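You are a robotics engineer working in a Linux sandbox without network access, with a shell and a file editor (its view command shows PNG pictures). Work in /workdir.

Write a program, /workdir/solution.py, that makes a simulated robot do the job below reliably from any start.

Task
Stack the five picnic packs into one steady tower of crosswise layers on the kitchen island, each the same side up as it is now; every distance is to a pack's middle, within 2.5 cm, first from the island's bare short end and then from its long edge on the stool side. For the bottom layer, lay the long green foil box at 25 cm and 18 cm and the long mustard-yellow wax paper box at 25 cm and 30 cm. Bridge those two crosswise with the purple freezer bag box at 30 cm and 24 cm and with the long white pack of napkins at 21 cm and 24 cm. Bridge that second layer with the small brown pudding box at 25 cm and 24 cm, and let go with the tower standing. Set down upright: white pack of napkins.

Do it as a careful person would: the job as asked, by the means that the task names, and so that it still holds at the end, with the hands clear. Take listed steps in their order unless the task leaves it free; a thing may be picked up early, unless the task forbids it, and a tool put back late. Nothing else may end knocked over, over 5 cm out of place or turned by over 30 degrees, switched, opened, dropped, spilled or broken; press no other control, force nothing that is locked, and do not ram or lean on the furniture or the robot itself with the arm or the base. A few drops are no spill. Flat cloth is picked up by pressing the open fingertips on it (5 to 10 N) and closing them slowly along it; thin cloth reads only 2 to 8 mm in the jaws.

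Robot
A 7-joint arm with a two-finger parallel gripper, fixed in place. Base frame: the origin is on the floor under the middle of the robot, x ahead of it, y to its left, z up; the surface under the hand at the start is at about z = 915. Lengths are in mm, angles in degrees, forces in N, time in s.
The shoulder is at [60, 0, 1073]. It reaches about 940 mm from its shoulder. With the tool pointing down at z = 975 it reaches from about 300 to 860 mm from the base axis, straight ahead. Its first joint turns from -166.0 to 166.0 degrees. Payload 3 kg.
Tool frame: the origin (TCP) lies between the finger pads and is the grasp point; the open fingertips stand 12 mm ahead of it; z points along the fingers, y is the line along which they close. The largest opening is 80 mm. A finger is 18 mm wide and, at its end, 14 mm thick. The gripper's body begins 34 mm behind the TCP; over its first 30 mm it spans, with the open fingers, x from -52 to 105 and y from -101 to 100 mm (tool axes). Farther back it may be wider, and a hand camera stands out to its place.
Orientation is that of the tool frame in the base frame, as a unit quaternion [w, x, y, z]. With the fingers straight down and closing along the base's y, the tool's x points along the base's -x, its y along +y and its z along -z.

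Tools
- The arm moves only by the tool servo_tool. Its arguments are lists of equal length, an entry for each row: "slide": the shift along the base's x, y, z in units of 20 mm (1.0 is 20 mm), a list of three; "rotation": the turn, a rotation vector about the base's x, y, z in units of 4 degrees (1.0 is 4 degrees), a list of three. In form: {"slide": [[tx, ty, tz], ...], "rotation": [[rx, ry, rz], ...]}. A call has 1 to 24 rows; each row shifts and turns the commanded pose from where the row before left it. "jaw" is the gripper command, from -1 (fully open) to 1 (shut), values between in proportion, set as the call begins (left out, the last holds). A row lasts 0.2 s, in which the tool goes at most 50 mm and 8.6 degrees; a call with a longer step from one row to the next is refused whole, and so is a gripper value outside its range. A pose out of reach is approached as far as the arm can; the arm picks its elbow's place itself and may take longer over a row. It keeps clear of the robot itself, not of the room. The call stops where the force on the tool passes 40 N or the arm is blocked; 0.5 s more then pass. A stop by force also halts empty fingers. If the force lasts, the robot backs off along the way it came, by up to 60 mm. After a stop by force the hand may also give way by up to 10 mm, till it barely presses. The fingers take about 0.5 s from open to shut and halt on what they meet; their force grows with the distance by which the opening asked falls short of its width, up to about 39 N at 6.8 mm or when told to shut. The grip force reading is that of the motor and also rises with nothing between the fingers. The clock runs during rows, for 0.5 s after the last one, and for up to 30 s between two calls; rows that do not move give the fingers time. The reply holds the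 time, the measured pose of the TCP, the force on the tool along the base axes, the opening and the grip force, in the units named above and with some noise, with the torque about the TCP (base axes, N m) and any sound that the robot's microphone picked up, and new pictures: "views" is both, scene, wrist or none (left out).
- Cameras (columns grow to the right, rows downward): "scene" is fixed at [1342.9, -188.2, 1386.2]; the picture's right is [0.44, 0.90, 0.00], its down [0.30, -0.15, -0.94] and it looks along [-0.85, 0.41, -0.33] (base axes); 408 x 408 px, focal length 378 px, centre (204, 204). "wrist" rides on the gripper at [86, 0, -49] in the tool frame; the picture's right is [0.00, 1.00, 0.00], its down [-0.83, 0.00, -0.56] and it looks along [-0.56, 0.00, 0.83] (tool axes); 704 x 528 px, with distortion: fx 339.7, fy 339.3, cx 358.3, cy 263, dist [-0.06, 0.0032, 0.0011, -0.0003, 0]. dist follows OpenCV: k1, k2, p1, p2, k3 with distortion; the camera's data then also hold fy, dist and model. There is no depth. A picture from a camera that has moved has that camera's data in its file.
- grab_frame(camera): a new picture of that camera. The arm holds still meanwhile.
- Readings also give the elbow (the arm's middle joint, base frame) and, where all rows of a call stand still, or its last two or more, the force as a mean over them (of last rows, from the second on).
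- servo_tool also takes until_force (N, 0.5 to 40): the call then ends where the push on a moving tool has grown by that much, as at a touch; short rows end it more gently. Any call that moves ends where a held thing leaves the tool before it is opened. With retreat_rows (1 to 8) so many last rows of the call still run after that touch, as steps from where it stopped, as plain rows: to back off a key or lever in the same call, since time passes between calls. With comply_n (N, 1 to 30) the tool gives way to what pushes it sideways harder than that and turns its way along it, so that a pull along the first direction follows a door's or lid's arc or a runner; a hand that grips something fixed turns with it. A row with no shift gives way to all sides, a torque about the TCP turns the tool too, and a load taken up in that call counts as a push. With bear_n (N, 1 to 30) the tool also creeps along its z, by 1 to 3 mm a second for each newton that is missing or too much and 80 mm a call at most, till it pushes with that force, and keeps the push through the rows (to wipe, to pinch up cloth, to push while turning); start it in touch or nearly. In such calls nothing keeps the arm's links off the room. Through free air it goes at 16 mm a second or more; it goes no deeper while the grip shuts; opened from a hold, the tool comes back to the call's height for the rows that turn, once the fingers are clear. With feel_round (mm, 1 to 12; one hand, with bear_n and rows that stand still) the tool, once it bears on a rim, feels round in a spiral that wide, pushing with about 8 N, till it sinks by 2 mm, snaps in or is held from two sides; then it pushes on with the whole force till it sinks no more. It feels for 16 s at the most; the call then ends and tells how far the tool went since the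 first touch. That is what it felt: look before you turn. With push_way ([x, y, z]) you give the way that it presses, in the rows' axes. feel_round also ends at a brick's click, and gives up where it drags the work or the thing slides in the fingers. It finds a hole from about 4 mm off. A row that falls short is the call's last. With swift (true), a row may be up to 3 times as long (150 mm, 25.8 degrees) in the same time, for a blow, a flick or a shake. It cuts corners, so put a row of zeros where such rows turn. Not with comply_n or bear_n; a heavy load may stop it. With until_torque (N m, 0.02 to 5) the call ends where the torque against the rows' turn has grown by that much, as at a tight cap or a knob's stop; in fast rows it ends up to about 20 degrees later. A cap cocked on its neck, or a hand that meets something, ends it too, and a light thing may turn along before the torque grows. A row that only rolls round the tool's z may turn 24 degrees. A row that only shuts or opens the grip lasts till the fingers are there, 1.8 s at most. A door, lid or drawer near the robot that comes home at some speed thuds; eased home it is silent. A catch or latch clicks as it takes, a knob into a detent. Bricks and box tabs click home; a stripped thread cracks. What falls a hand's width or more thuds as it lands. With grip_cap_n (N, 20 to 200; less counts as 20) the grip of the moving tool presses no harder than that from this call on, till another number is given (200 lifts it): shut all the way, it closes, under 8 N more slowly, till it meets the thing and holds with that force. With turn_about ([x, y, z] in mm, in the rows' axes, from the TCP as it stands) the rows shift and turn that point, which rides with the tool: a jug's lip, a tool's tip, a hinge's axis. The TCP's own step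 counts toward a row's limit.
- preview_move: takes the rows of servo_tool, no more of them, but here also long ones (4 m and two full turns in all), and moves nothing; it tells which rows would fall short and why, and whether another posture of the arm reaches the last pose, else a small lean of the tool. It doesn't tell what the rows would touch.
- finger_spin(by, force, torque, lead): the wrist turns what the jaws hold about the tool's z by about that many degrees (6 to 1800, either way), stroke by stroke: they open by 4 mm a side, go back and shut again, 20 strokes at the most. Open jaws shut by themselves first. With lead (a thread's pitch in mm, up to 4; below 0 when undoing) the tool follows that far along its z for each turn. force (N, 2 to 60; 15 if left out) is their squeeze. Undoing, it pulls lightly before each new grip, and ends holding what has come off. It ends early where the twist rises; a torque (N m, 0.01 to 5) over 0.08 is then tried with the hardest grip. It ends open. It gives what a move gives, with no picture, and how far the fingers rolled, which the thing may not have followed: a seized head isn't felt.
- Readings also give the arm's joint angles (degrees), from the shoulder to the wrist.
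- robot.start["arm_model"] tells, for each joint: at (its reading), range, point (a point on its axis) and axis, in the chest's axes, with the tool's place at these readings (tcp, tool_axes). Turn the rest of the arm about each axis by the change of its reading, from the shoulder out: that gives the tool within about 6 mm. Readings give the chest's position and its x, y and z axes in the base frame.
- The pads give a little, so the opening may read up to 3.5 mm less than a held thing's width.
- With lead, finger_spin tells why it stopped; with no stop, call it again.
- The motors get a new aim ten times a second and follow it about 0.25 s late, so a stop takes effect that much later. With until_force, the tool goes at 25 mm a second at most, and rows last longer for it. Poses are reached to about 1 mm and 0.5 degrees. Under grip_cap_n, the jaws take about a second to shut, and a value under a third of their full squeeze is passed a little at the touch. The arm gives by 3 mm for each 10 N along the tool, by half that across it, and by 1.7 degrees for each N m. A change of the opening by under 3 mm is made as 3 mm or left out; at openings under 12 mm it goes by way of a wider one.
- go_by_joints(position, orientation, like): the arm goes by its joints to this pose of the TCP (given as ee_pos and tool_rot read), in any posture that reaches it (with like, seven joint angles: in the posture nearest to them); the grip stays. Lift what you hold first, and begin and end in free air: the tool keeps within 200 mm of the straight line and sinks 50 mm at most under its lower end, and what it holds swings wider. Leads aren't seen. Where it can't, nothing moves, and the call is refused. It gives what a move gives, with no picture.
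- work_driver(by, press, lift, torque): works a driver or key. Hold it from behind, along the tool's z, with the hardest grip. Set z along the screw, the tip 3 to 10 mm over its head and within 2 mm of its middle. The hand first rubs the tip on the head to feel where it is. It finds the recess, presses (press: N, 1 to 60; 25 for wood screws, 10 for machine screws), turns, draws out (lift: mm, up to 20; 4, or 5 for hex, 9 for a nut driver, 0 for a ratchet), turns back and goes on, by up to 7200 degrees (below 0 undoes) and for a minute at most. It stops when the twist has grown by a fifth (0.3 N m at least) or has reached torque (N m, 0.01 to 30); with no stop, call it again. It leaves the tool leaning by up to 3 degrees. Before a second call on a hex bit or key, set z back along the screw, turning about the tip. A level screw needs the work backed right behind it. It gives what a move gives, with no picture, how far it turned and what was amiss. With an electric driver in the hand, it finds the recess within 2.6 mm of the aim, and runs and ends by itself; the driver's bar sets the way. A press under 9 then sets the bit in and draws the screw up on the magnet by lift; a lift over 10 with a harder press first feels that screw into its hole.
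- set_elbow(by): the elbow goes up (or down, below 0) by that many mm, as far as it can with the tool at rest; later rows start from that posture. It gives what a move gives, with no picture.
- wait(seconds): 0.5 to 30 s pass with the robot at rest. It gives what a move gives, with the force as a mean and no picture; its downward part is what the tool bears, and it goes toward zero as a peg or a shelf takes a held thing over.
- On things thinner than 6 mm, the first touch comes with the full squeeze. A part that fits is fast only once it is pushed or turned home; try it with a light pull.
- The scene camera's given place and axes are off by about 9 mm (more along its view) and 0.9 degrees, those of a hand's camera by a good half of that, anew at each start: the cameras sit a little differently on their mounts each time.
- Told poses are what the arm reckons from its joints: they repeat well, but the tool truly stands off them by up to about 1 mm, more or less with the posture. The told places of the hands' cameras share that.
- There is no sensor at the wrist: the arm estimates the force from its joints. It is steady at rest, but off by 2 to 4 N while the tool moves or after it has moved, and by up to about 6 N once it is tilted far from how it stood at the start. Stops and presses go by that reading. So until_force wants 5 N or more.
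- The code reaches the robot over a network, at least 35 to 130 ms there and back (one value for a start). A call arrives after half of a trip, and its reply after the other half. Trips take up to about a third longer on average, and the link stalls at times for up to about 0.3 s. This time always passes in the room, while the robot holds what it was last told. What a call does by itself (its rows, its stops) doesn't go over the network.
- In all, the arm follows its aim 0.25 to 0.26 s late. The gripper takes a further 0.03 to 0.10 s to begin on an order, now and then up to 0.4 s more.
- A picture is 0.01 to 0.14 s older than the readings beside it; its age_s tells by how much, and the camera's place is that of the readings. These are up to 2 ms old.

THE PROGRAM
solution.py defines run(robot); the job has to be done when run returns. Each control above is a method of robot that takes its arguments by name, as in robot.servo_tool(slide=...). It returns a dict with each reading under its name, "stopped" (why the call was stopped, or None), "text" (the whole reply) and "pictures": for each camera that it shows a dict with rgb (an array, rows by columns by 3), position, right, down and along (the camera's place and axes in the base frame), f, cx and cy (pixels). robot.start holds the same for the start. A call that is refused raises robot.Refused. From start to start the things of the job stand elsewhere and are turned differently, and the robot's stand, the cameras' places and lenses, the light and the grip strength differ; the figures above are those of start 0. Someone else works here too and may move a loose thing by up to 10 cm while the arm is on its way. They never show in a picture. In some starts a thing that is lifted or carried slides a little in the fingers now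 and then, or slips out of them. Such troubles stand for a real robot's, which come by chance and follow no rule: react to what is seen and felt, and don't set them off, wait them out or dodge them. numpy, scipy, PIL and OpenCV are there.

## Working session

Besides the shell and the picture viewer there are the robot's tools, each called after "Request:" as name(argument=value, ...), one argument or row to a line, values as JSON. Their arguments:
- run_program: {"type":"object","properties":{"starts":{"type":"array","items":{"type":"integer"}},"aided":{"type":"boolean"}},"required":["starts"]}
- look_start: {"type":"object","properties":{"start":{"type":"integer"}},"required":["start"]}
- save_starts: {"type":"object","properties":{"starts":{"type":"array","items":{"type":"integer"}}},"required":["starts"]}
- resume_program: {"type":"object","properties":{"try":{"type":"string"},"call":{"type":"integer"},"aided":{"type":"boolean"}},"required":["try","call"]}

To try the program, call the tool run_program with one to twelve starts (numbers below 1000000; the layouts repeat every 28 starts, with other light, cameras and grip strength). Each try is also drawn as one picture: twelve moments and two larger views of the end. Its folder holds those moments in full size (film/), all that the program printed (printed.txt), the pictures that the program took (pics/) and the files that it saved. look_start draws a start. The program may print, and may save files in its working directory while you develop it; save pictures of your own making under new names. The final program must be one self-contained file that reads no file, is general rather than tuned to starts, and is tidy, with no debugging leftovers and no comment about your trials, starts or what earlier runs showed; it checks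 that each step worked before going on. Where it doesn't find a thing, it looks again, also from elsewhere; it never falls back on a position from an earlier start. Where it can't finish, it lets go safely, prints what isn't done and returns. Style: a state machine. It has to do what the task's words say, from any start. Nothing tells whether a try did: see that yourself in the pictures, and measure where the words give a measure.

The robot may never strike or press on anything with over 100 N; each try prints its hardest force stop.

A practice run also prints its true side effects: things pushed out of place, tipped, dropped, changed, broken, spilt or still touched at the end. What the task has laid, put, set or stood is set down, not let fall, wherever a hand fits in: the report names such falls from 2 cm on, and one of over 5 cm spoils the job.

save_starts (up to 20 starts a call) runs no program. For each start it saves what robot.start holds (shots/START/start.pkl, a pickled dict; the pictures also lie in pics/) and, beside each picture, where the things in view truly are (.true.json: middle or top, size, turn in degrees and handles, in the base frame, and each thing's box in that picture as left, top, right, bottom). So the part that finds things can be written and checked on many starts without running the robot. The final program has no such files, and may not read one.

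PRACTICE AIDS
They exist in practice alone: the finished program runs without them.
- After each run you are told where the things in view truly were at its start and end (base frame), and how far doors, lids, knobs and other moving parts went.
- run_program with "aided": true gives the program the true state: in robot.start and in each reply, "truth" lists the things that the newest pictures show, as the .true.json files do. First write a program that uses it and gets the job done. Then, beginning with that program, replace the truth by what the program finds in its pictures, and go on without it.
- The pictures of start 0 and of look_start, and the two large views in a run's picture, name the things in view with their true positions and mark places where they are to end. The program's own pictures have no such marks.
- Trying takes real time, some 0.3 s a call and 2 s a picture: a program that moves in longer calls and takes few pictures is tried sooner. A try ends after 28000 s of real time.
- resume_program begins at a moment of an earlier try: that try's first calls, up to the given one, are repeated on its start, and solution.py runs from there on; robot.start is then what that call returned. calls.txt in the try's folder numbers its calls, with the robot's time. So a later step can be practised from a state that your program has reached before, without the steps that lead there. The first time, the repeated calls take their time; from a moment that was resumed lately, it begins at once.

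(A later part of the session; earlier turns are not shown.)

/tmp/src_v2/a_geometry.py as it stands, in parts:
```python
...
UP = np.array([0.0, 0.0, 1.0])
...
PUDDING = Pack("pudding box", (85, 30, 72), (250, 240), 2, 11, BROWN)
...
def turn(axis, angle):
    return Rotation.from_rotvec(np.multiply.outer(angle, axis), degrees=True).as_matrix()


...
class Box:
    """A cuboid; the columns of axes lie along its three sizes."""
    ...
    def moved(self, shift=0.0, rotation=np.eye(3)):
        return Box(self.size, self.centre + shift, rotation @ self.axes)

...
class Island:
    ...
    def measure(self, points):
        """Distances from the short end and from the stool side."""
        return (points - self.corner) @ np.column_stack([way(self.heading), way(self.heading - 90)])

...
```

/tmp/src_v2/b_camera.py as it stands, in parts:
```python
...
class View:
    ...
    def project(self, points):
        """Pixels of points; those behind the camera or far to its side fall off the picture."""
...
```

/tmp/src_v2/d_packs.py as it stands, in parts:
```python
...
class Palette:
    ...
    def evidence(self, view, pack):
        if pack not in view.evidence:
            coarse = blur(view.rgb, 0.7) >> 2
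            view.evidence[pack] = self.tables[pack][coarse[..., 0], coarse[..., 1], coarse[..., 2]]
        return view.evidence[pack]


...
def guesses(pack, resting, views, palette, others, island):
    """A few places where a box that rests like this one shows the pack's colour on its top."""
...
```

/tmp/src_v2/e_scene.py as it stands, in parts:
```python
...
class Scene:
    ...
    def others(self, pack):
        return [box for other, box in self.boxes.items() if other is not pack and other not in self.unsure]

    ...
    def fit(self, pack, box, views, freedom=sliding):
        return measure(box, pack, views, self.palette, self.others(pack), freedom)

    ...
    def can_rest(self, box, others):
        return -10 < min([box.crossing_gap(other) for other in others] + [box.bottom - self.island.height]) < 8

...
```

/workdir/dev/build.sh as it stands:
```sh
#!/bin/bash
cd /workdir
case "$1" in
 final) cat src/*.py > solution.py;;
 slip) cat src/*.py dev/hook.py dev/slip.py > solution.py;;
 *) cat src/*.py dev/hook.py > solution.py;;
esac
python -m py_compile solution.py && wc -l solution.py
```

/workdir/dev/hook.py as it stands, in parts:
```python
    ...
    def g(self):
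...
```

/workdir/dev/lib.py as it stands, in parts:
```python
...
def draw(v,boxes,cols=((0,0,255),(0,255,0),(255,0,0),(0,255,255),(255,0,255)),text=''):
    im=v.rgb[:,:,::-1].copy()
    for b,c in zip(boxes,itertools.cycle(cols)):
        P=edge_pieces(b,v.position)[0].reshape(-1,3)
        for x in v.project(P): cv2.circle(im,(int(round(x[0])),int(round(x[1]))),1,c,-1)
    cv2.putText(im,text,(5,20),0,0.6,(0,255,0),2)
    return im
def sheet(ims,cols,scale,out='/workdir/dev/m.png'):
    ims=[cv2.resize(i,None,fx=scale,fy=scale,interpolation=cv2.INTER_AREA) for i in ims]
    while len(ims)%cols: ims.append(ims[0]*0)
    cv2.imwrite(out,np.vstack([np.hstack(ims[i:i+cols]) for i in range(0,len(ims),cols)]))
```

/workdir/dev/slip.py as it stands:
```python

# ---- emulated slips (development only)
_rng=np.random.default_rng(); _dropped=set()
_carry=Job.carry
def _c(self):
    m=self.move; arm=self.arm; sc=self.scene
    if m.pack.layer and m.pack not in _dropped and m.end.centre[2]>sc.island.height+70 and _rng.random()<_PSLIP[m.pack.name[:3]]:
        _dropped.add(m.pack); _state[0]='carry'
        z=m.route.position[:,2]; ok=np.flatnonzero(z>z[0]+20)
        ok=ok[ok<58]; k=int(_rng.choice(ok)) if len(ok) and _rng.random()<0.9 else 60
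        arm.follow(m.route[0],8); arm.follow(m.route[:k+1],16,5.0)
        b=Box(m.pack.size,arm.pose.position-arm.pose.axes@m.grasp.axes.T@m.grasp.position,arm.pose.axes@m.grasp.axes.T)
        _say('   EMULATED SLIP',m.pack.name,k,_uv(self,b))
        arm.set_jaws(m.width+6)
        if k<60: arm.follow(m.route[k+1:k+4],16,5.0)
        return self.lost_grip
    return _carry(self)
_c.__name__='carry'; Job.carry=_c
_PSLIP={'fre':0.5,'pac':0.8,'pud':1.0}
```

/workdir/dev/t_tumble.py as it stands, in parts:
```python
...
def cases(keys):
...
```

```bash
cd /workdir && cat dev/short.sh; for s in 1 3; do echo == $s; grep -v "^inspect\|^plan\|^check\|^carry\|^set_down\|^grip\|^approach" runs/013_start$s/trace.txt | awk '/EMULATED|lost/{f=1} f' | grep -v "fit \(foil\|wax\)" | cut -c1-190 | head -80; done; grep -h preview runs/013*/trace.txt | sort | uniq -c | cut -c1-220
```

```text
sed -E 's/ M=\[[^]]*\]//; s/\.0([],])/\1/g; s/, /,/g; s/the force on the tool changed by as much.*/touch/' $1/printed.txt
== 1
   EMULATED SLIP freezer bag box 31 uv[464.8 304.7] z116 yaw-90.3 up2+2
lost_grip 132.2 pic 14
   lost at uv[447.2 297. ] z42 yaw-89.9 up2+2 tool z 1038
search 136.1 pic 14
      fit pudding 1 uv[261.3 453.5] z36 yaw-90.2 up2+0 moved 1.2 0.66 0.82 err[ 1.8 -0.5  0. ]
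      found freezer uv[468.3 302.2] z38 yaw-92.8 up2+0 err[ 1.2 -0.1  0.5] true tilt 0 cpu6
   move freezer bag box uv[468.3 302.2] z38 yaw-92.8 up2+0 -> uv[300. 240.] z86 yaw-90.0 up2+2 grasp[ 0.  0. 14.] tilt0 twist98>97 open79.0 cost1.4 cpu0.4
      fit freezer 1 uv[467.7 302.6] z38 yaw-93.2 up2+0 moved 0.7 1.40 0.67 err[0.8 0.5 0.5]
   grip 53.9 15.2 3.5
   stop 179.8 stopped in row 13: the force on the tool changed by as much as was ask [458.2, 308.4, 1014.9] [-0.7, -1.7, 0.4] 53.9 15.4
   short [ 0.4 -0.   8.4] [29.2, -3.5, 7.8, 131.4, 3.8, 52.4, -100.3]
      fit freezer 1 uv[300. 240.] z86 yaw-90.0 up2+2 moved 0.0 1.41 1.32 err[ 1.1 -0.1 -0. ]
      fit pudding 1 uv[261.3 453.6] z36 yaw-90.2 up2+0 moved 0.1 1.01 0.81 err[ 1.7 -0.5  0. ]
      fit pudding 1 uv[260.5 454.7] z36 yaw-90.8 up2+0 moved 1.4 1.02 0.97 err[0.6 0.4 0. ]
      fit pack of 1 uv[128.7 583. ] z38 yaw-0.0 up2+0 moved 3.1 1.29 1.10 err[2.3 0.9 0.5]
   move pack of napkins uv[128.7 583. ] z38 yaw-0.0 up2+0 -> uv[210. 240.] z86 yaw-90.0 up2+2 grasp[ 0.  0. 14.] tilt0 twist51>99 open52.0 cost3.2 cpu0.4
      fit pack of 1 uv[122.1 583.5] z38 yaw-0.5 up2+0 moved 6.6 1.36 1.35 err[-4.3  0.3  0.5]
   grip 35.2 13.0 4.0
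   EMULATED SLIP pack of napkins 14 uv[129.4 499.6] z147 yaw20.9 up2+1
lost_grip 214.3 pic 21
   lost at uv[130.2 481.4] z39 yaw25.7 up2+1 tool z 1038
search 217.9 pic 21
      fit pudding 3 uv[260.9 454.6] z36 yaw-89.7 up2+0 moved 0.4 0.91 0.87 err[ 0.7 -0.   0. ]
      found pack of uv[108.1 458.8] z18 yaw27.2 up1-0 err[ 0.2 -0.   0.5] true tilt 90 cpu7
   move pack of napkins uv[108.1 458.8] z18 yaw27.2 up1-0 -> uv[180. 570.] z18 yaw0.0 up1-0 grasp[0. 1. 0.] tilt0 twist70>46 open80.0 cost10.0 cpu0.5
      fit pack of 1 uv[103.4 458.5] z18 yaw26.9 up1-0 moved 4.7 1.12 1.41 err[-3.8 -0.   2.9]
   grip 73.6 10.7 3.3
   stop 266.5 stopped in row 15: the force on the tool changed by as much as was ask [606.3, -9.3, 931.8] [-2.9, -0.6, 1.9] 73.6 10.1
   short [ 0.2 -0.   7.8] [-0.6, 10.7, -0.5, 127.3, 0.4, 42.0, -46.5]
      fit pudding 1 uv[260.7 454.7] z36 yaw-90.3 up2+0 moved 0.2 1.02 1.02 err[0.6 0.2 0. ]
      fit pack of 1 uv[178.2 569.2] z18 yaw0.4 up1-0 moved 1.9 1.34 0.95 err[-1.9 -0.   0.5]
      fit pudding 1 uv[260.6 454.7] z36 yaw-90.3 up2+0 moved 0.0 1.04 1.03 err[0.6 0.2 0. ]
      fit pack of 1 uv[178.6 569.3] z18 yaw0.4 up1-0 moved 0.4 1.39 1.05 err[-1.5 -0.   0.5]
   move pack of napkins uv[178.6 569.3] z18 yaw0.4 up1-0 -> uv[ 35.7 570.3] z125 yaw-89.6 up0+0 grasp[ -0. -15.   0.] tilt30 twist46>61 open80.0 cost20.1 cpu0.1
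      fit pack of 1 uv[178.2 567.9] z18 yaw0.3 up1-0 moved 1.4 1.21 -- 
   stop 288.4 stopped in row 14: the force on the tool changed by as much as was ask [610.2, -1.2, 964.9] [-2.1, 1.6, 1.3] 79.9 0.0
   short [ 6.6  7.6 16.9] [3.1, 20.0, 3.4, 106.1, -20.1, 78.0, -30.5]
   grip 80.0 0.1 3.3
search 292.0 pic 28
      fit pudding 1 uv[260.6 454.7] z36 yaw-90.3 up2+0 moved 0.0 1.04 0.99 err[0.6 0.2 0. ]
      found pack of uv[178.7 570.3] z18 yaw0.1 up1-0 err[-0.7 -0.   0.2] true tilt 90 cpu7
   move pack of napkins uv[178.7 570.3] z18 yaw0.1 up1-0 -> uv[ 35.7 570.7] z125 yaw-89.9 up0+0 grasp[-24. -15.   0.] tilt30 twist48>61 open80.0 cost21.4 cpu0.2
      fit pack of 1 uv[183.  567.9] z18 yaw0.2 up1-0 moved 4.9 1.15 1.32 err[3.5 0.  2.6]
   stop 322.0 stopped in row 13: the force on the tool changed by as much as was ask [593.2, -18.9, 963.9] [-2.6, -0.7, 0.1] 80.0 0.0
   short [ 6.4  6.8 15.9] [1.1, 17.6, 3.7, 110.0, -20.6, 77.0, -31.3]
   grip 80.0 0.0 3.3
search 325.6 pic 32
      fit pudding 1 uv[260.7 454.7] z36 yaw-90.2 up2+0 moved 0.0 1.07 0.98 err[0.6 0.2 0. ]
      found pack of uv[177.9 569.7] z18 yaw0.0 up1-0 err[-0.8 -0.   0. ] true tilt 90 cpu6
   move pack of napkins uv[177.9 569.7] z18 yaw0.0 up1-0 -> uv[ 34.9 569.8] z125 yaw-90.0 up0+0 grasp[112.   1.   0.] tilt30 twist39>59 open80.0 cost22.6 cpu0.1
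      fit pack of 1 uv[177.1 567.9] z18 yaw0.0 up1-0 moved 2.0 1.13 1.45 err[-1.7 -0.   1.8]
   grip 73.8 10.6 3.2
   stop 365.4 stopped in row 4: the force on the tool changed by as much as was aske [504.9, -111.7, 1153.8] [-1.8, -1.7, 2.6] 73.8 10.2
   short [ 0.8 -0.6  9.8] [-7.5, -27.0, -21.0, 144.2, 60.1, 57.1, -106.4]
      fit pudding 1 uv[260.7 454.7] z36 yaw-90.1 up2+0 moved 0.0 1.07 0.95 err[0.6 0.1 0. ]
      fit pack of 1 uv[ 34.5 581.5] z125 yaw-88.6 up0+0 moved 11.7 0.97 0.41 err[ 0.  -0.8 -6.9]
      fit pudding 1 uv[260.6 454.7] z36 yaw-90.3 up2+0 moved 0.1 1.07 0.95 err[0.6 0.2 0. ]
      fit pack of 1 uv[ 33.9 574.7] z125 yaw-89.3 up0+0 moved 6.8 1.17 1.11 err[ 0.  -1.3 -0.1]
   move pack of napkins uv[ 33.9 574.7] z125 yaw-89.3 up0+0 -> uv[ 60. 540.] z125 yaw0.0 up0+0 grasp[101.   0.   0.] tilt0 twist-30>54 open60.0 cost1.4 cpu0.4
      fit pack of 1 uv[ 36.1 578.8] z125 yaw-87.9 up0+0 moved 4.7 0.75 1.09 err[ 0.   0.7 -4.3]
   grip 35.3 12.9 3.8
   stop 398.0 stopped in row 11: the force on the tool changed by as much as was ask [500.6, -72.7, 1141.2] [-2.1, 0.2, 3.0] 35.3 13.0
   short [0.6 0.3 8.2] [-20.8, -20.5, 10.2, 129.6, 3.6, 70.6, -57.5]
      fit pudding 1 uv[260.6 454.7] z36 yaw-90.3 up2+0 moved 0.0 1.02 0.96 err[0.6 0.2 0. ]
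      fit pack of 1 uv[ 65.6 541.1] z125 yaw-4.1 up0+0 moved 5.8 1.05 1.05 err[-0.  -0.1 -5. ]
      fit pudding 1 uv[260.6 454.7] z36 yaw-90.3 up2+0 moved 0.0 1.03 0.95 err[0.6 0.2 0. ]
      fit pack of 1 uv[ 61.9 542.3] z125 yaw-0.8 up0+0 moved 3.9 0.89 1.03 err[-0.  -1.6 -1.2]
   move pack of napkins uv[ 61.9 542.3] z125 yaw-0.8 up0+0 -> uv[224.4 544.6] z38 yaw-0.8 up2+0 grasp[101.   0.  16.] tilt60 twist55>34 open60.0 cost16.4 cpu0.0
      fit pack of 1 uv[ 64.2 540.7] z125 yaw-1.4 up0+0 moved 2.8 -- 0.94 
   grip 35.1 12.7 3.9
   stop 431.7 stopped in row 9: the force on the tool changed by as much as was aske [692.7, 110.7, 967.0] [-1.4, -0.2, 0.7] 35.1 12.6
   short [0.9 0.2 6.5] [12.4, 40.3, 3.3, 73.0, -16.1, 93.8, -26.0]
      fit pudding 1 uv[260.7 454.7] z36 yaw-90.3 up2+0 moved 0.0 0.94 0.95 err[0.6 0.2 0. ]
      fit pack of 1 uv[227.  543.8] z38 yaw-0.8 up2+0 moved 2.8 1.37 1.09 err[0.9 1.2 0.5]
      fit pudding 1 uv[260.7 454.7] z36 yaw-90.3 up2+0 moved 0.0 0.96 0.96 err[0.6 0.2 0. ]
      fit pack of 1 uv[227.8 543.9] z38 yaw-0.8 up2+0 moved 0.8 1.35 1.07 err[1.6 1.2 0.5]
   move pack of napkins uv[227.8 543.9] z38 yaw-0.8 up2+0 -> uv[210. 240.] z86 yaw-90.0 up2+2 grasp[-8.  0. 14.] tilt0 twist40>100 open52.0 cost3.6 cpu0.4
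      fit pack of 1 uv[221.1 544. ] z38 yaw-1.6 up2+0 moved 6.7 1.34 1.36 err[-5.1  0.9  0.5]
   grip 35.2 13.0 4.0
   stop 471.6 stopped in row 13: the force on the tool changed by as much as was ask [400.2, 239.1, 1015.1] [-0.8, 1.1, 2.6] 35.1 12.8
== 3
   EMULATED SLIP pudding box 23 uv[317.4 450.2] z96 yaw-23.3 up2+1
lost_grip 212.0 pic 20
   lost at uv[312.2 432.8] z37 yaw-12.9 up2+2 tool z 1035
search 215.7 pic 20
      found pudding uv[339.6 400.7] z15 yaw-23.3 up1-0 err[ 0.1 -0.   1.5] true tilt 90 cpu4
   move freezer bag box uv[300.1 240.1] z86 yaw-90.0 up2+2 -> uv[480. 240.] z38 yaw-90.0 up2+0 grasp[ 0.  0. 14.] tilt2 twist103>100 open71.0 cost3.3 cpu0.2
      fit freezer 1 uv[300.1 241.7] z86 yaw-90.0 up2+2 moved 1.7 1.33 0.93 err[-0.5 -0.3  0. ]
   grip 54.0 14.4 4.0
   stop 256.8 stopped in row 16: the force on the tool changed by as much as was ask [621.8, 400.5, 964.6] [0.6, 0.6, -0.4] 54.0 14.1
   short [0.2 0.3 6.6] [-102.1, -45.5, 123.9, 89.0, 39.8, 67.1, -121.5]
      fit freezer 1 uv[480.9 240. ] z38 yaw-89.6 up2+0 moved 0.9 1.15 1.20 err[ 1.2 -0.1  0.5]
      fit pudding 1 uv[339.6 400.5] z15 yaw-23.4 up1-0 moved 0.2 0.86 0.71 err[-0.  -0.   1.7]
      fit freezer 1 uv[480.8 240.7] z38 yaw-89.7 up2+0 moved 0.8 1.16 1.20 err[0.4 0.  0.5]
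      fit pudding 1 uv[339.6 400.5] z15 yaw-23.4 up1-0 moved 0.0 0.83 0.72 err[-0.  -0.   1.6]
   move pudding box uv[339.6 400.5] z15 yaw-23.4 up1-0 -> uv[300. 510.] z15 yaw-23.4 up1-0 grasp[-0. -1.  0.] tilt0 twist4>15 open80.0 cost9.3 cpu0.2
      fit pudding 1 uv[339.6 400.5] z15 yaw-23.4 up1-0 moved 0.0 1.07 0.84 err[-0.  -0.   1.6]
   grip 70.0 9.8 3.0
   stop 287.9 stopped in row 6: the force on the tool passed its limit at 40 N (the  [663.0, 133.5, 940.3] [1.4, 0.1, -1.9] 72.8 0.2
   short [-24.6  51.   -0.7] [-106.6, -49.9, 107.0, 107.3, 53.5, 66.4, -41.4]
lost_grip 287.9 pic 27
   lost at uv[319.1 456.7] z15 yaw-23.9 up1-0 tool z 1003
search 291.6 pic 27
      found pudding uv[318.6 454.9] z15 yaw-23.9 up1-0 err[-0.1  0.   1.6] true tilt 90 cpu5
   move pudding box uv[318.6 454.9] z15 yaw-23.9 up1-0 -> uv[300. 510.] z15 yaw-23.9 up1-0 grasp[-0. -1.  0.] tilt0 twist9>14 open80.0 cost8.7 cpu0.2
      fit pudding 1 uv[319.1 454.6] z15 yaw-23.2 up1-0 moved 0.6 1.08 0.97 err[0.3 0.  2. ]
   grip 70.2 7.8 3.0
   stop 325.7 stopped in row 10: the force on the tool changed by as much as was ask [687.4, 81.5, 932.0] [0.6, -0.9, -0.2] 70.2 8.1
   short [-0.2 -1.   9. ] [-115.9, -48.9, 111.7, 104.2, 50.9, 64.6, -43.9]
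      fit pudding 1 uv[300. 510.] z15 yaw-23.9 up1-0 moved 0.0 0.98 0.81 err[ 0.1 -0.   1.5]
      fit freezer 1 uv[480.9 240.7] z38 yaw-89.7 up2+0 moved 0.1 1.16 1.22 err[ 0.4 -0.   0.5]
   move freezer bag box uv[480.9 240.7] z38 yaw-89.7 up2+0 -> uv[300. 240.] z86 yaw-90.0 up2+2 grasp[ 0.  0. 14.] tilt0 twist100>103 open71.0 cost3.3 cpu0.4
      fit freezer 1 uv[480.7 240.9] z38 yaw-90.2 up2+0 moved 0.2 1.31 0.79 err[0.3 0.1 0.5]
   grip 54.0 14.4 3.8
   stop 364.2 stopped in row 15: the force on the tool changed by as much as was ask [496.2, 271.6, 1013.8] [0.7, -0.1, -2.4] 54.0 16.5
   short [0.5 0.  7.3] [-68.2, 9.1, 100.7, 129.2, -8.1, 53.4, -97.9]
      fit freezer 1 uv[300.7 240. ] z86 yaw-90.0 up2+2 moved 0.7 1.33 1.26 err[ 1.2 -0.9 -0. ]
      fit pudding 1 uv[300. 510.] z15 yaw-23.9 up1-0 moved 0.0 0.89 0.90 err[ 0.1 -0.   1.5]
      fit pack of 1 uv[210.8 245.7] z86 yaw-89.9 up2+2 moved 1.4 1.24 0.77 err[-3.  -0.8  0.1]
      fit pudding 1 uv[300.1 510. ] z15 yaw-23.9 up1-0 moved 0.1 0.96 0.83 err[ 0.2 -0.   1.5]
   move pudding box uv[300.1 510. ] z15 yaw-23.9 up1-0 -> uv[270. 480.] z15 yaw0.0 up1-0 grasp[-0. -1.  0.] tilt0 twist14>37 open80.0 cost9.0 cpu0.6
      fit pudding 1 uv[300.1 510. ] z15 yaw-23.9 up1-0 moved 0.1 0.94 0.93 err[ 0.2 -0.   1.6]
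   grip 70.2 7.8 3.0
   stop 395.4 stopped in row 11: the force on the tool changed by as much as was ask [644.8, 81.7, 930.6] [-0.2, -1.3, 0.1] 70.2 7.7
   short [-0.3 -0.5  7.6] [-119.4, -29.6, 123.9, 116.2, 31.7, 50.9, -58.4]
      fit pudding 1 uv[270.6 478.6] z15 yaw-0.0 up1-0 moved 1.5 1.12 0.99 err[0.8 0.  1.4]
      fit pudding 1 uv[270.6 478.6] z15 yaw-0.0 up1-0 moved 0.0 1.10 0.93 err[0.8 0.  1.4]
   move pudding box uv[270.6 478.6] z15 yaw-0.0 up1-0 -> uv[213.1 478.6] z43 yaw-90.0 up0+0 grasp[ 8. -7. -0.] tilt45 twist37>41 open80.0 cost20.2 cpu0.0
      fit pudding 1 uv[271.2 478.6] z15 yaw-0.0 up1-0 moved 0.6 1.15 1.13 err[1.4 0.  1.4]
   grip 70.2 8.2 3.0
   stop 426.6 stopped in row 4: the force on the tool changed by as much as was aske [599.6, 37.8, 966.1] [-0.3, -1.0, 0.2] 70.2 8.2
   short [0.3 0.2 8.6] [-123.0, -3.8, 123.5, 138.5, 85.7, 32.9, -117.7]
      fit pudding 1 uv[213.8 477.1] z43 yaw-89.3 up0+0 moved 1.7 0.91 1.15 err[0.5 0.6 1.1]
      fit pudding 1 uv[213.8 477.9] z43 yaw-89.3 up0+0 moved 0.8 0.88 1.13 err[0.5 0.6 0.2]
   move pudding box uv[213.8 477.9] z43 yaw-89.3 up0+0 -> uv[ 90. 450.] z42 yaw-89.3 up0+0 grasp[ 18.   0. -16.] tilt0 twist-47>-39 open54.0 cost1.9 cpu0.7
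      fit pudding 1 uv[213.9 477.9] z43 yaw-89.6 up0+0 moved 0.2 1.12 0.92 err[0.5 0.7 0.3]
   grip 29.2 11.8 4.3
   stop 457.6 stopped in row 10: the force on the tool changed by as much as was ask [508.5, -35.6, 976.8] [-0.5, -1.0, 0.6] 29.2 11.4
   short [-0.5  0.5  8.8] [-129.3, 15.2, 124.6, 143.4, -17.4, 46.9, 52.0]
      fit pudding 1 uv[ 89.6 448.3] z42 yaw-88.5 up0+0 moved 1.8 0.93 1.11 err[0.5 0.6 0.7]
      fit pudding 1 uv[ 89.6 448.3] z42 yaw-88.4 up0+0 moved 0.0 0.92 1.08 err[0.5 0.6 0.7]
   move pudding box uv[ 89.6 448.3] z42 yaw-88.4 up0+0 -> uv[ 91.7 526.8] z36 yaw-88.4 up2+0 grasp[40.  0.  0.] tilt30 twist-40>-32 open54.0 cost15.4 cpu0.0
      fit pudding 1 uv[ 89.7 449.4] z42 yaw-88.6 up0+0 moved 1.0 1.12 1.09 err[ 0.5  0.7 -0.4]
   grip 29.2 11.3 4.1
   stop 488.0 stopped in row 5: the force on the tool changed by as much as was aske [581.7, -104.2, 952.2] [-0.5, -6.6, 0.1] 29.2 11.3
   short [-0.5  0.4  9.2] [-60.8, 59.9, 59.7, 81.2, -9.2, 111.4, 48.1]
      fit pudding 1 uv[ 92.6 525.7] z36 yaw-87.7 up2+0 moved 1.4 1.14 1.13 err[-1.   1.4  0. ]
      fit pudding 1 uv[ 92.6 525.7] z36 yaw-87.7 up2+0 moved 0.0 1.14 1.13 err[-1.   1.4  0. ]
   move pudding box uv[ 92.6 525.7] z36 yaw-87.7 up2+0 -> uv[250. 240.] z160 yaw0.0 up2+2 grasp[ 0.  0. 12.] tilt0 twist-34>15 open54.0 cost1.0 cpu0.3
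      fit pudding 1 uv[ 92.6 525.8] z36 yaw-87.7 up2+0 moved 0.1 1.26 1.00 err[-1.   1.4  0. ]
   grip 29.2 10.9 4.0
   stop 528.6 stopped in row 15: the force on the tool changed by as much as was ask [460.9, 236.5, 1085.5] [0.7, -0.2, -0.4] 29.2 10.7
   short [0.4 0.5 7. ] [-74.5, 40.0, 115.0, 129.9, -34.9, 73.1, 12.5]
      fit freezer 1 uv[300.9 240.8] z86 yaw-89.8 up2+2 moved 0.8 1.30 1.22 err[ 1.1 -0.4 -0. ]
      fit pudding 1 uv[237.7 238.8] z160 yaw1.3 up2+2 moved 12.4 1.08 0.89 err[-13.4   1.6  -0.6]
      fit pack of 1 uv[210.6 243.8] z86 yaw-90.0 up2+2 moved 1.9 1.36 1.12 err[-0.4 -1.3  0. ]
review 536.6 pic 50
      fit freezer 2 uv[300.5 240.6] z86 yaw-89.6 up2+2 moved 0.5 1.22 1.12 err[ 1.3  0.1 -0. ]
      fit pudding 2 uv[250.9 238.9] z160 yaw0.5 up2+2 moved 13.3 1.08 0.93 err[-0.1  1.2 -0.5]
      fit pack of 2 uv[209.8 244.7] z86 yaw-90.0 up2+2 moved 1.2 1.25 1.11 err[-1.3 -0.5  0.1]
      6    preview True every row is in reach
```

```bash
cd /workdir && grep "short" runs/013_start3/trace.txt | cut -c1-100| head -8; grep -n "287\.\|286\.\|285\." runs/013_start3/calls.txt | cut -c1-600; for s in 5 9 11; do echo == $s; grep -v "^inspect\|^plan\|^check\|^carry\|^set_down\|^grip\|^approach\|fit \|stop.*changed by\|short\| grip" runs/013_start$s/trace.txt | awk '/EMULATED|lost/{f=1} f' | cut -c1-200 | head -60; done
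```

```text
   short [-0.1 -0.6  8.3] [10.5, -4.9, 27.6, 145.3, 3.7, 39.1, -10.2]
   short [1.2 0.8 8.4] [-4.2, -0.5, 27.5, 140.5, 0.7, 40.1, -22.9]
   short [0.1 0.  7.6] [-16.4, -3.4, 48.7, 130.3, -0.1, 51.4, -103.2]
   short [ 0.3 -0.2  8.3] [-26.1, -26.8, 52.8, 143.9, 27.8, 57.3, -128.0]
   short [0.2 0.3 6.6] [-102.1, -45.5, 123.9, 89.0, 39.8, 67.1, -121.5]
   short [-24.6  51.   -0.7] [-106.6, -49.9, 107.0, 107.3, 53.5, 66.4, -41.4]
   short [-0.2 -1.   9. ] [-115.9, -48.9, 111.7, 104.2, 50.9, 64.6, -43.9]
   short [0.5 0.  7.3] [-68.2, 9.1, 100.7, 129.2, -8.1, 53.4, -97.9]
142:142 285.1 s servo_tool
143:143 286.2 s servo_tool
144:144 287.9 s servo_tool
== 5
   EMULATED SLIP pudding box 41 uv[285.4 351.1] z202 yaw-0.2 up2+3
lost_grip 225.6 pic 20
   lost at uv[280.1 333.4] z37 yaw0.3 up2+2 tool z 1036
search 229.5 pic 20
      NOT FOUND pudding box {'name': 'pudding box', 'centre': [557.0, 153.0, 930.0], 'size': [85.0, 30.0, 72.0], 'yaw': 45.0, 'tilt': 90, 'foot_top_z': [915.0, 945.0]}
search 242.2 pic 23
      found pudding uv[529.3 924.8] z15 yaw-0.0 up1-0 err[ 220.5   -0.  -555.8] true tilt 90 cpu9
give_up 272.1 pic 29
== 9
   EMULATED SLIP freezer bag box 44 uv[387.8 274.1] z127 yaw-89.6 up2+2
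lost_grip 131.1 pic 14
   lost at uv[371.6 268.3] z42 yaw-90.1 up2+2 tool z 1038
search 134.9 pic 14
      found freezer uv[479.  264.6] z28 yaw-77.1 up1+0 err[0.5 0.5 1.6] true tilt 90 cpu6
   move freezer bag box uv[479.  264.6] z28 yaw-77.1 up1+0 -> uv[480. 300.] z28 yaw-90.0 up1+0 grasp[0. 4. 0.] tilt0 twist110>100 open80.0 cost9.4 cpu0.4
   move freezer bag box uv[481.6 299.8] z28 yaw-89.8 up1+0 -> uv[481.  167.3] z105 yaw0.2 up0-0 grasp[-40.  24.   0.] tilt30 twist104>87 open80.0 cost24.1 cpu0.1
   move freezer bag box uv[482.3 164.6] z105 yaw-0.1 up0-0 -> uv[480. 150.] z105 yaw-90.0 up0-0 grasp[-81.   0.  -0.] tilt0 twist-1>88 open79.0 cost2.2 cpu0.6
   move freezer bag box uv[481.6 151.2] z105 yaw-90.5 up0-0 -> uv[480.4 293.7] z38 yaw-90.5 up2+0 grasp[-81.  -0.  24.] tilt60 twist85>106 open79.0 cost14.4 cpu0.0
   move freezer bag box uv[480.5 292.8] z38 yaw-90.4 up2+0 -> uv[300. 240.] z86 yaw-90.0 up2+2 grasp[ 0.  0. 14.] tilt0 twist99>97 open79.0 cost1.5 cpu0.4
   move pack of napkins uv[175.2 542.3] z38 yaw0.1 up2+0 -> uv[210. 240.] z86 yaw-90.0 up2+2 grasp[ 0.  0. 14.] tilt0 twist44>99 open52.0 cost2.9 cpu0.4
   move pudding box uv[360.8 443. ] z36 yaw-89.3 up2+0 -> uv[250. 240.] z160 yaw-0.0 up2+2 grasp[ 0.  0. 12.] tilt0 twist-64>8 open54.0 cost1.6 cpu0.3
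   EMULATED SLIP pudding box 31 uv[349.6 413.9] z160 yaw0.0 up2+2
lost_grip 395.1 pic 36
   lost at uv[338.2 395.5] z37 yaw0.0 up2+2 tool z 1035
search 398.9 pic 36
      found pudding uv[324.6 376.4] z15 yaw12.6 up1-0 err[ 1.1 -0.   0.7] true tilt 90 cpu4
   move freezer bag box uv[300.6 239.4] z86 yaw-90.3 up2+2 -> uv[480. 240.] z38 yaw-90.3 up2+0 grasp[ 0.  0. 14.] tilt2 twist97>95 open71.0 cost3.1 cpu0.2
   move pack of napkins uv[210.4 244.1] z86 yaw-90.1 up2+2 -> uv[150.  60.] z38 yaw0.0 up2+0 grasp[ 0.  0. 14.] tilt2 twist99>-18 open60.0 cost2.1 cpu0.3
   move freezer bag box uv[480.2 240.6] z38 yaw-89.8 up2+0 -> uv[540. 240.] z38 yaw-89.8 up2+0 grasp[ 0.  0. 14.] tilt0 twist96>95 open79.0 cost2.1 cpu0.6
give_up 526.6 pic 48
== 11
   EMULATED SLIP freezer bag box 39 uv[421.1 287.3] z128 yaw-89.9 up2+2
lost_grip 152.4 pic 18
   lost at uv[404.6 279.9] z42 yaw-89.9 up2+2 tool z 1038
search 156.1 pic 18
      found freezer uv[481.6 280.8] z28 yaw-86.3 up1+0 err[ 0.2  0.5 -1.3] true tilt 90 cpu6
   move freezer bag box uv[481.6 280.8] z28 yaw-86.3 up1+0 -> uv[473.1 148.6] z105 yaw3.7 up0-0 grasp[-88.   4.   0.] tilt30 twist115>96 open80.0 cost21.6 cpu0.1
   move freezer bag box uv[475.3 151.2] z105 yaw4.1 up0-0 -> uv[480. 150.] z105 yaw-90.0 up0-0 grasp[-81.   0.  -0.] tilt0 twist7>92 open79.0 cost1.4 cpu0.6
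   move freezer bag box uv[481.1 152.1] z105 yaw-90.4 up0-0 -> uv[480.  294.6] z38 yaw-90.4 up2+0 grasp[-81.  -0.  24.] tilt60 twist90>111 open79.0 cost10.4 cpu0.0
   move freezer bag box uv[479.  295.3] z38 yaw-90.3 up2+0 -> uv[300. 240.] z86 yaw-90.0 up2+2 grasp[ 0.  0. 14.] tilt0 twist105>105 open79.0 cost1.6 cpu0.4
   move pack of napkins uv[115.5 537.8] z38 yaw0.2 up2+0 -> uv[210. 240.] z86 yaw-90.0 up2+2 grasp[ 0.  0. 14.] tilt0 twist58>108 open52.0 cost3.8 cpu0.5
   EMULATED SLIP pack of napkins 48 uv[187.9 298.1] z128 yaw-108.1 up2+2
lost_grip 333.5 pic 34
   lost at uv[193.8 284.3] z41 yaw-103.5 up2+2 tool z 1038
search 337.2 pic 34
      found pack of uv[184.2 298.9] z86 yaw-108.7 up2+0 err[-1.4  1.4  2. ] true tilt 2 cpu6
   move pack of napkins uv[184.2 298.9] z86 yaw-108.7 up2+0 -> uv[210. 240.] z86 yaw-90.0 up2+2 grasp[ 0.  0. 14.] tilt0 twist99>108 open52.0 cost3.8 cpu0.2
   move pudding box uv[366.5 467.5] z36 yaw-88.7 up2+0 -> uv[250. 240.] z160 yaw-0.0 up2+2 grasp[ 0.  0. 12.] tilt0 twist-55>16 open54.0 cost1.4 cpu0.3
   EMULATED SLIP pudding box 32 uv[300.9 397.4] z190 yaw-0.1 up2+3
lost_grip 413.8 pic 41
   lost at uv[294.8 379.9] z37 yaw-0.1 up2+3 tool z 1035
search 417.5 pic 41
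      found pudding uv[300.  371.1] z34 yaw0.7 up2+24 err[-0.5  2.3 -4.2] true tilt 26 cpu4
   move freezer bag box uv[299.3 237.6] z86 yaw-90.5 up2+2 -> uv[480. 210.] z38 yaw-90.5 up2+0 grasp[ 0.  0. 14.] tilt2 twist104>97 open71.0 cost3.6 cpu0.2
   move pack of napkins uv[209.8 237. ] z86 yaw-90.3 up2+2 -> uv[150.  60.] z38 yaw0.0 up2+0 grasp[ 8.  0. 14.] tilt3 twist106>-12 open60.0 cost3.2 cpu0.4
   move pudding box uv[300.  371.1] z34 yaw0.7 up2+24 -> uv[270. 480.] z36 yaw0.7 up2+0 grasp[ 0.  0. 22.] tilt10 twist29>41 open46.0 cost12.0 cpu0.3
search 526.6 pic 51
      found pudding uv[299.6 359.5] z15 yaw-1.2 up1-0 err[-1.  -0.   0.7] true tilt 90 cpu4
   move freezer bag box uv[480.  209.1] z38 yaw-90.5 up2+0 -> uv[540. 210.] z38 yaw-90.5 up2+0 grasp[ 0.  0. 14.] tilt0 twist97>97 open79.0 cost1.3 cpu0.6
give_up 574.4 pic 57
```

View /workdir/runs/013_start3/film.png

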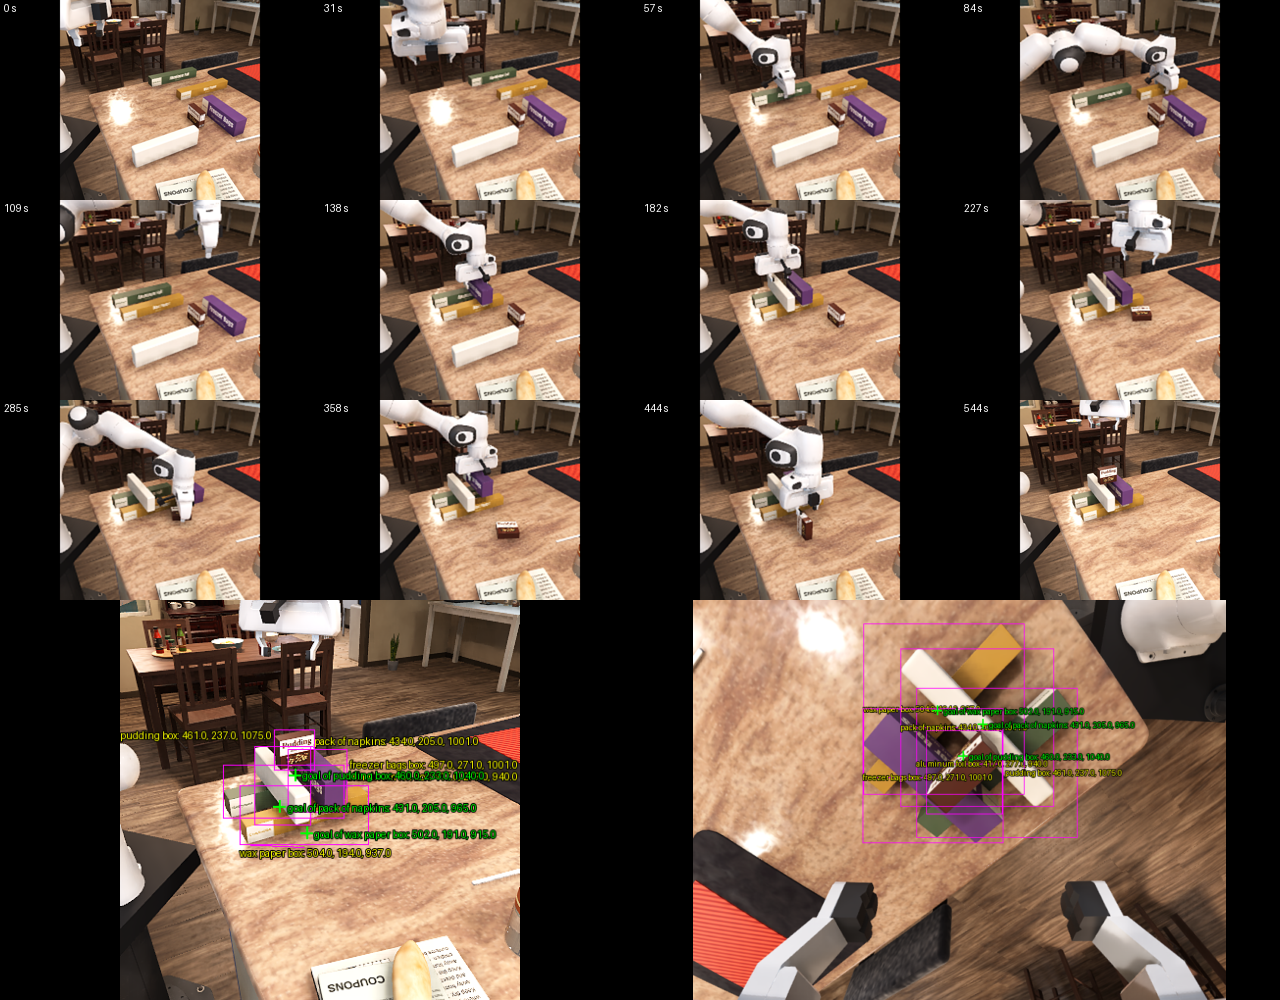

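```bash
cd /workdir && cp solution.py /tmp/sol_slip.py && cat > solution.py <<'E'
def run(robot):
    print(robot.start["text"][:1200])
E
grep -n "lost_grip" -B4 -A2 runs/011_start12/trace.txt | cut -c1-200
```

```text
91-   grip 35.3 15.0 5.3
92-carry 189.4 pic 20
93-   stop 195.6 stopped in row 5: the held thing left the tool; the commanded pose is  [320.0, 354.4, 1050.3] [2.1, 1.0, 1.8] 31.5 0.0
94-   short [162.2 -47.2  -7. ] [68.9, -17.9, -15.0, 140.6, -3.8, 56.7, -90.4]
95:lost_grip 195.6 pic 20
96-   lost at uv[163.3 402.6] z41 yaw-122.9 up2 tool z 1038
97-search 199.3 pic 20
--
148-   grip 29.0 11.2 4.3
149-carry 270.3 pic 27
150-   stop 276.3 stopped in row 20: the held thing left the tool; the commanded pose is [216.4, 693.5, 1004.2] [3.1, 1.1, 1.4] 24.8 0.1
151-   short [  58.6  251.9 -124.2] [57.8, 35.2, 25.1, 81.2, -12.8, 67.0, -4.6]
152:lost_grip 276.3 pic 27
153-   lost at uv[502.1 298.3] z37 yaw-1.4 up2 tool z 1034
154-search 280.1 pic 27
```

Request:
resume_program(
  try="013_start3",
  call=144,
)

```text
start 3: the program ran to its end; ended at 288 s after 0 calls; force stops 1, the hardest at 40 N; side effects: none; picture: runs/014_start3/film.png
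truly, at the start (base frame, mm): aluminum foil box middle [508.0, 542.0, 940.0], turned -135.0 degrees; island end top [608.0, 255.0, 915.0], turned -135.0 degrees; wax paper box middle [700.0, 446.0, 937.0], turned -135.0 degrees; freezer bags box middle [813.0, 205.0, 952.0], turned -45.0 degrees; pack of napkins middle [640.0, -50.0, 952.0], turned -135.0 degrees; pudding box middle [708.0, 165.0, 951.0], turned -45.0 degrees
truly, at the end (base frame, mm): aluminum foil box middle [417.0, 278.0, 940.0], turned -135.0 degrees; island end top [608.0, 255.0, 915.0], turned -135.0 degrees; wax paper box middle [503.0, 194.0, 937.0], turned -134.0 degrees; freezer bags box middle [623.0, 400.0, 952.0], turned -45.0 degrees; pack of napkins middle [434.0, 206.0, 1001.0], turned -45.0 degrees; pudding box middle [662.0, 133.0, 930.0], turned 22.0 degrees; wrapped straw middle [983.0, 163.0, 918.0], turned -143.0 degrees; water bottle middle [969.0, -35.0, 1039.0], turned -135.0 degrees; crossword book middle [788.0, -201.0, 921.0], turned -147.0 degrees; bread roll middle [793.0, -199.0, 962.0]; coupon book middle [764.0, -219.0, 937.0], turned -151.0 degrees
time_s: 287.9
ee_pos: [663.0, 133.7, 940.4]
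tool_rot: [-0.001, -0.187, 0.982, 0.004]
contact_force: [1.4, 0.1, -1.9]
moment: [-0.19, 0.31, 0.04]
gripper_width: 72.8
grasp_force: 0.0
joint angles: [-106.6, -49.9, 107.0, 107.3, 53.5, 66.4, -41.4]
elbow: [209.0, 223.9, 1258.1]
joints allow a turn about the tool's z of: [160.0, -190.0]
chest position: [0.1, -0.0, 1073.1]
chest axes: [[1.0, 0.0, -0.0001], [0.0, 1.0, 0.0], [0.0001, 0.0, 1.0]]
stops so far: 1, the hardest at 40 N
stopped in row 6: the force on the tool passed its limit at 40 N (the readings are from after the stop); the commanded pose is now the measured one
```

```bash
cd /workdir && dev/build.sh final && cd dev && cat > t_miss.py <<'E'
from t_tumble import *
ims=[]
for name,i,sc,p,views,t in cases(sys.argv[1:]):
    if p is not PUDDING: continue
    b=Box(p.size,t['centre'],turn(UP,t['yaw'])@turn((1,0,0),t['tilt']))
    s=sc.fit(p,b,views); print(name,i,sc.island.measure(b.centre),s.sides,s.ends,np.linalg.norm(s.box.centre-b.centre),sc.can_rest(s.box,sc.others(p)))
    r=Box(p.size,np.zeros(3),turn((1,0,0),90)); r=r.moved((sc.island.height-r.bottom)*UP)
    print([ (sc.island.measure(g.centre).round().tolist(),round(g.yaw)) for g in guesses(p,r,views,sc.palette,sc.others(p),sc.island)])
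    for v in views:
        x,y=v.project(b.centre).astype(int); x=np.clip(x,110,594); y=np.clip(y,110,418)
        ims.append(draw(v,[s.box])[y-110:y+110,x-110:x+110])
    for v in views:
        x,y=v.project(b.centre).astype(int); x=np.clip(x,110,594); y=np.clip(y,110,418)
        e=((sc.palette.evidence(v,p)+1)*127).clip(0,255).astype(np.uint8); ims.append(np.dstack([e]*3)[y-110:y+110,x-110:x+110])
sheet(ims,3,2)
E
python t_miss.py 013_start5; grep -A14 "move pudding box uv\[300.  371" ../runs/013_start11/trace.txt | cut -c1-190
```

```text
1433 solution.py
013_start5 20 [309.1  368.86] 0.8098173982334318 0.7852296902292536 1.7203504800161347 True
[([252.0, 721.0], 30), ([253.0, 727.0], 125), ([250.0, 721.0], 5)]
   move pudding box uv[300.  371.1] z34 yaw0.7 up2+24 -> uv[270. 480.] z36 yaw0.7 up2+0 grasp[ 0.  0. 22.] tilt10 twist29>41 open46.0 cost12.0 cpu0.3
approach 510.8 pic 50
      fit pudding 1 uv[301.3 368.5] z34 yaw0.2 up2+24 moved 2.9 0.86 0.48 err[  0.7 -11.2  -5.9]
grip 516.1 pic 51
   grip 45.9 0.1 7.3
search 526.6 pic 51
      fit wax pap 2 uv[250.8 299.5] z22 yaw-0.1 up2+0 moved 0.8 1.14 1.27 err[-0.2 -0.1  0.5]
      found pudding uv[299.6 359.5] z15 yaw-1.2 up1-0 err[-1.  -0.   0.7] true tilt 90 cpu4
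plan 539.6 pic 54
   move freezer bag box uv[480.  209.1] z38 yaw-90.5 up2+0 -> uv[540. 210.] z38 yaw-90.5 up2+0 grasp[ 0.  0. 14.] tilt0 twist97>97 open79.0 cost1.3 cpu0.6
approach 539.6 pic 54
      fit freezer 1 uv[479.7 211.2] z38 yaw-90.6 up2+0 moved 2.2 1.44 1.10 err[-1.8  1.   0.5]
grip 549.3 pic 55
   grip 54.2 14.1 5.5
carry 556.3 pic 55
```

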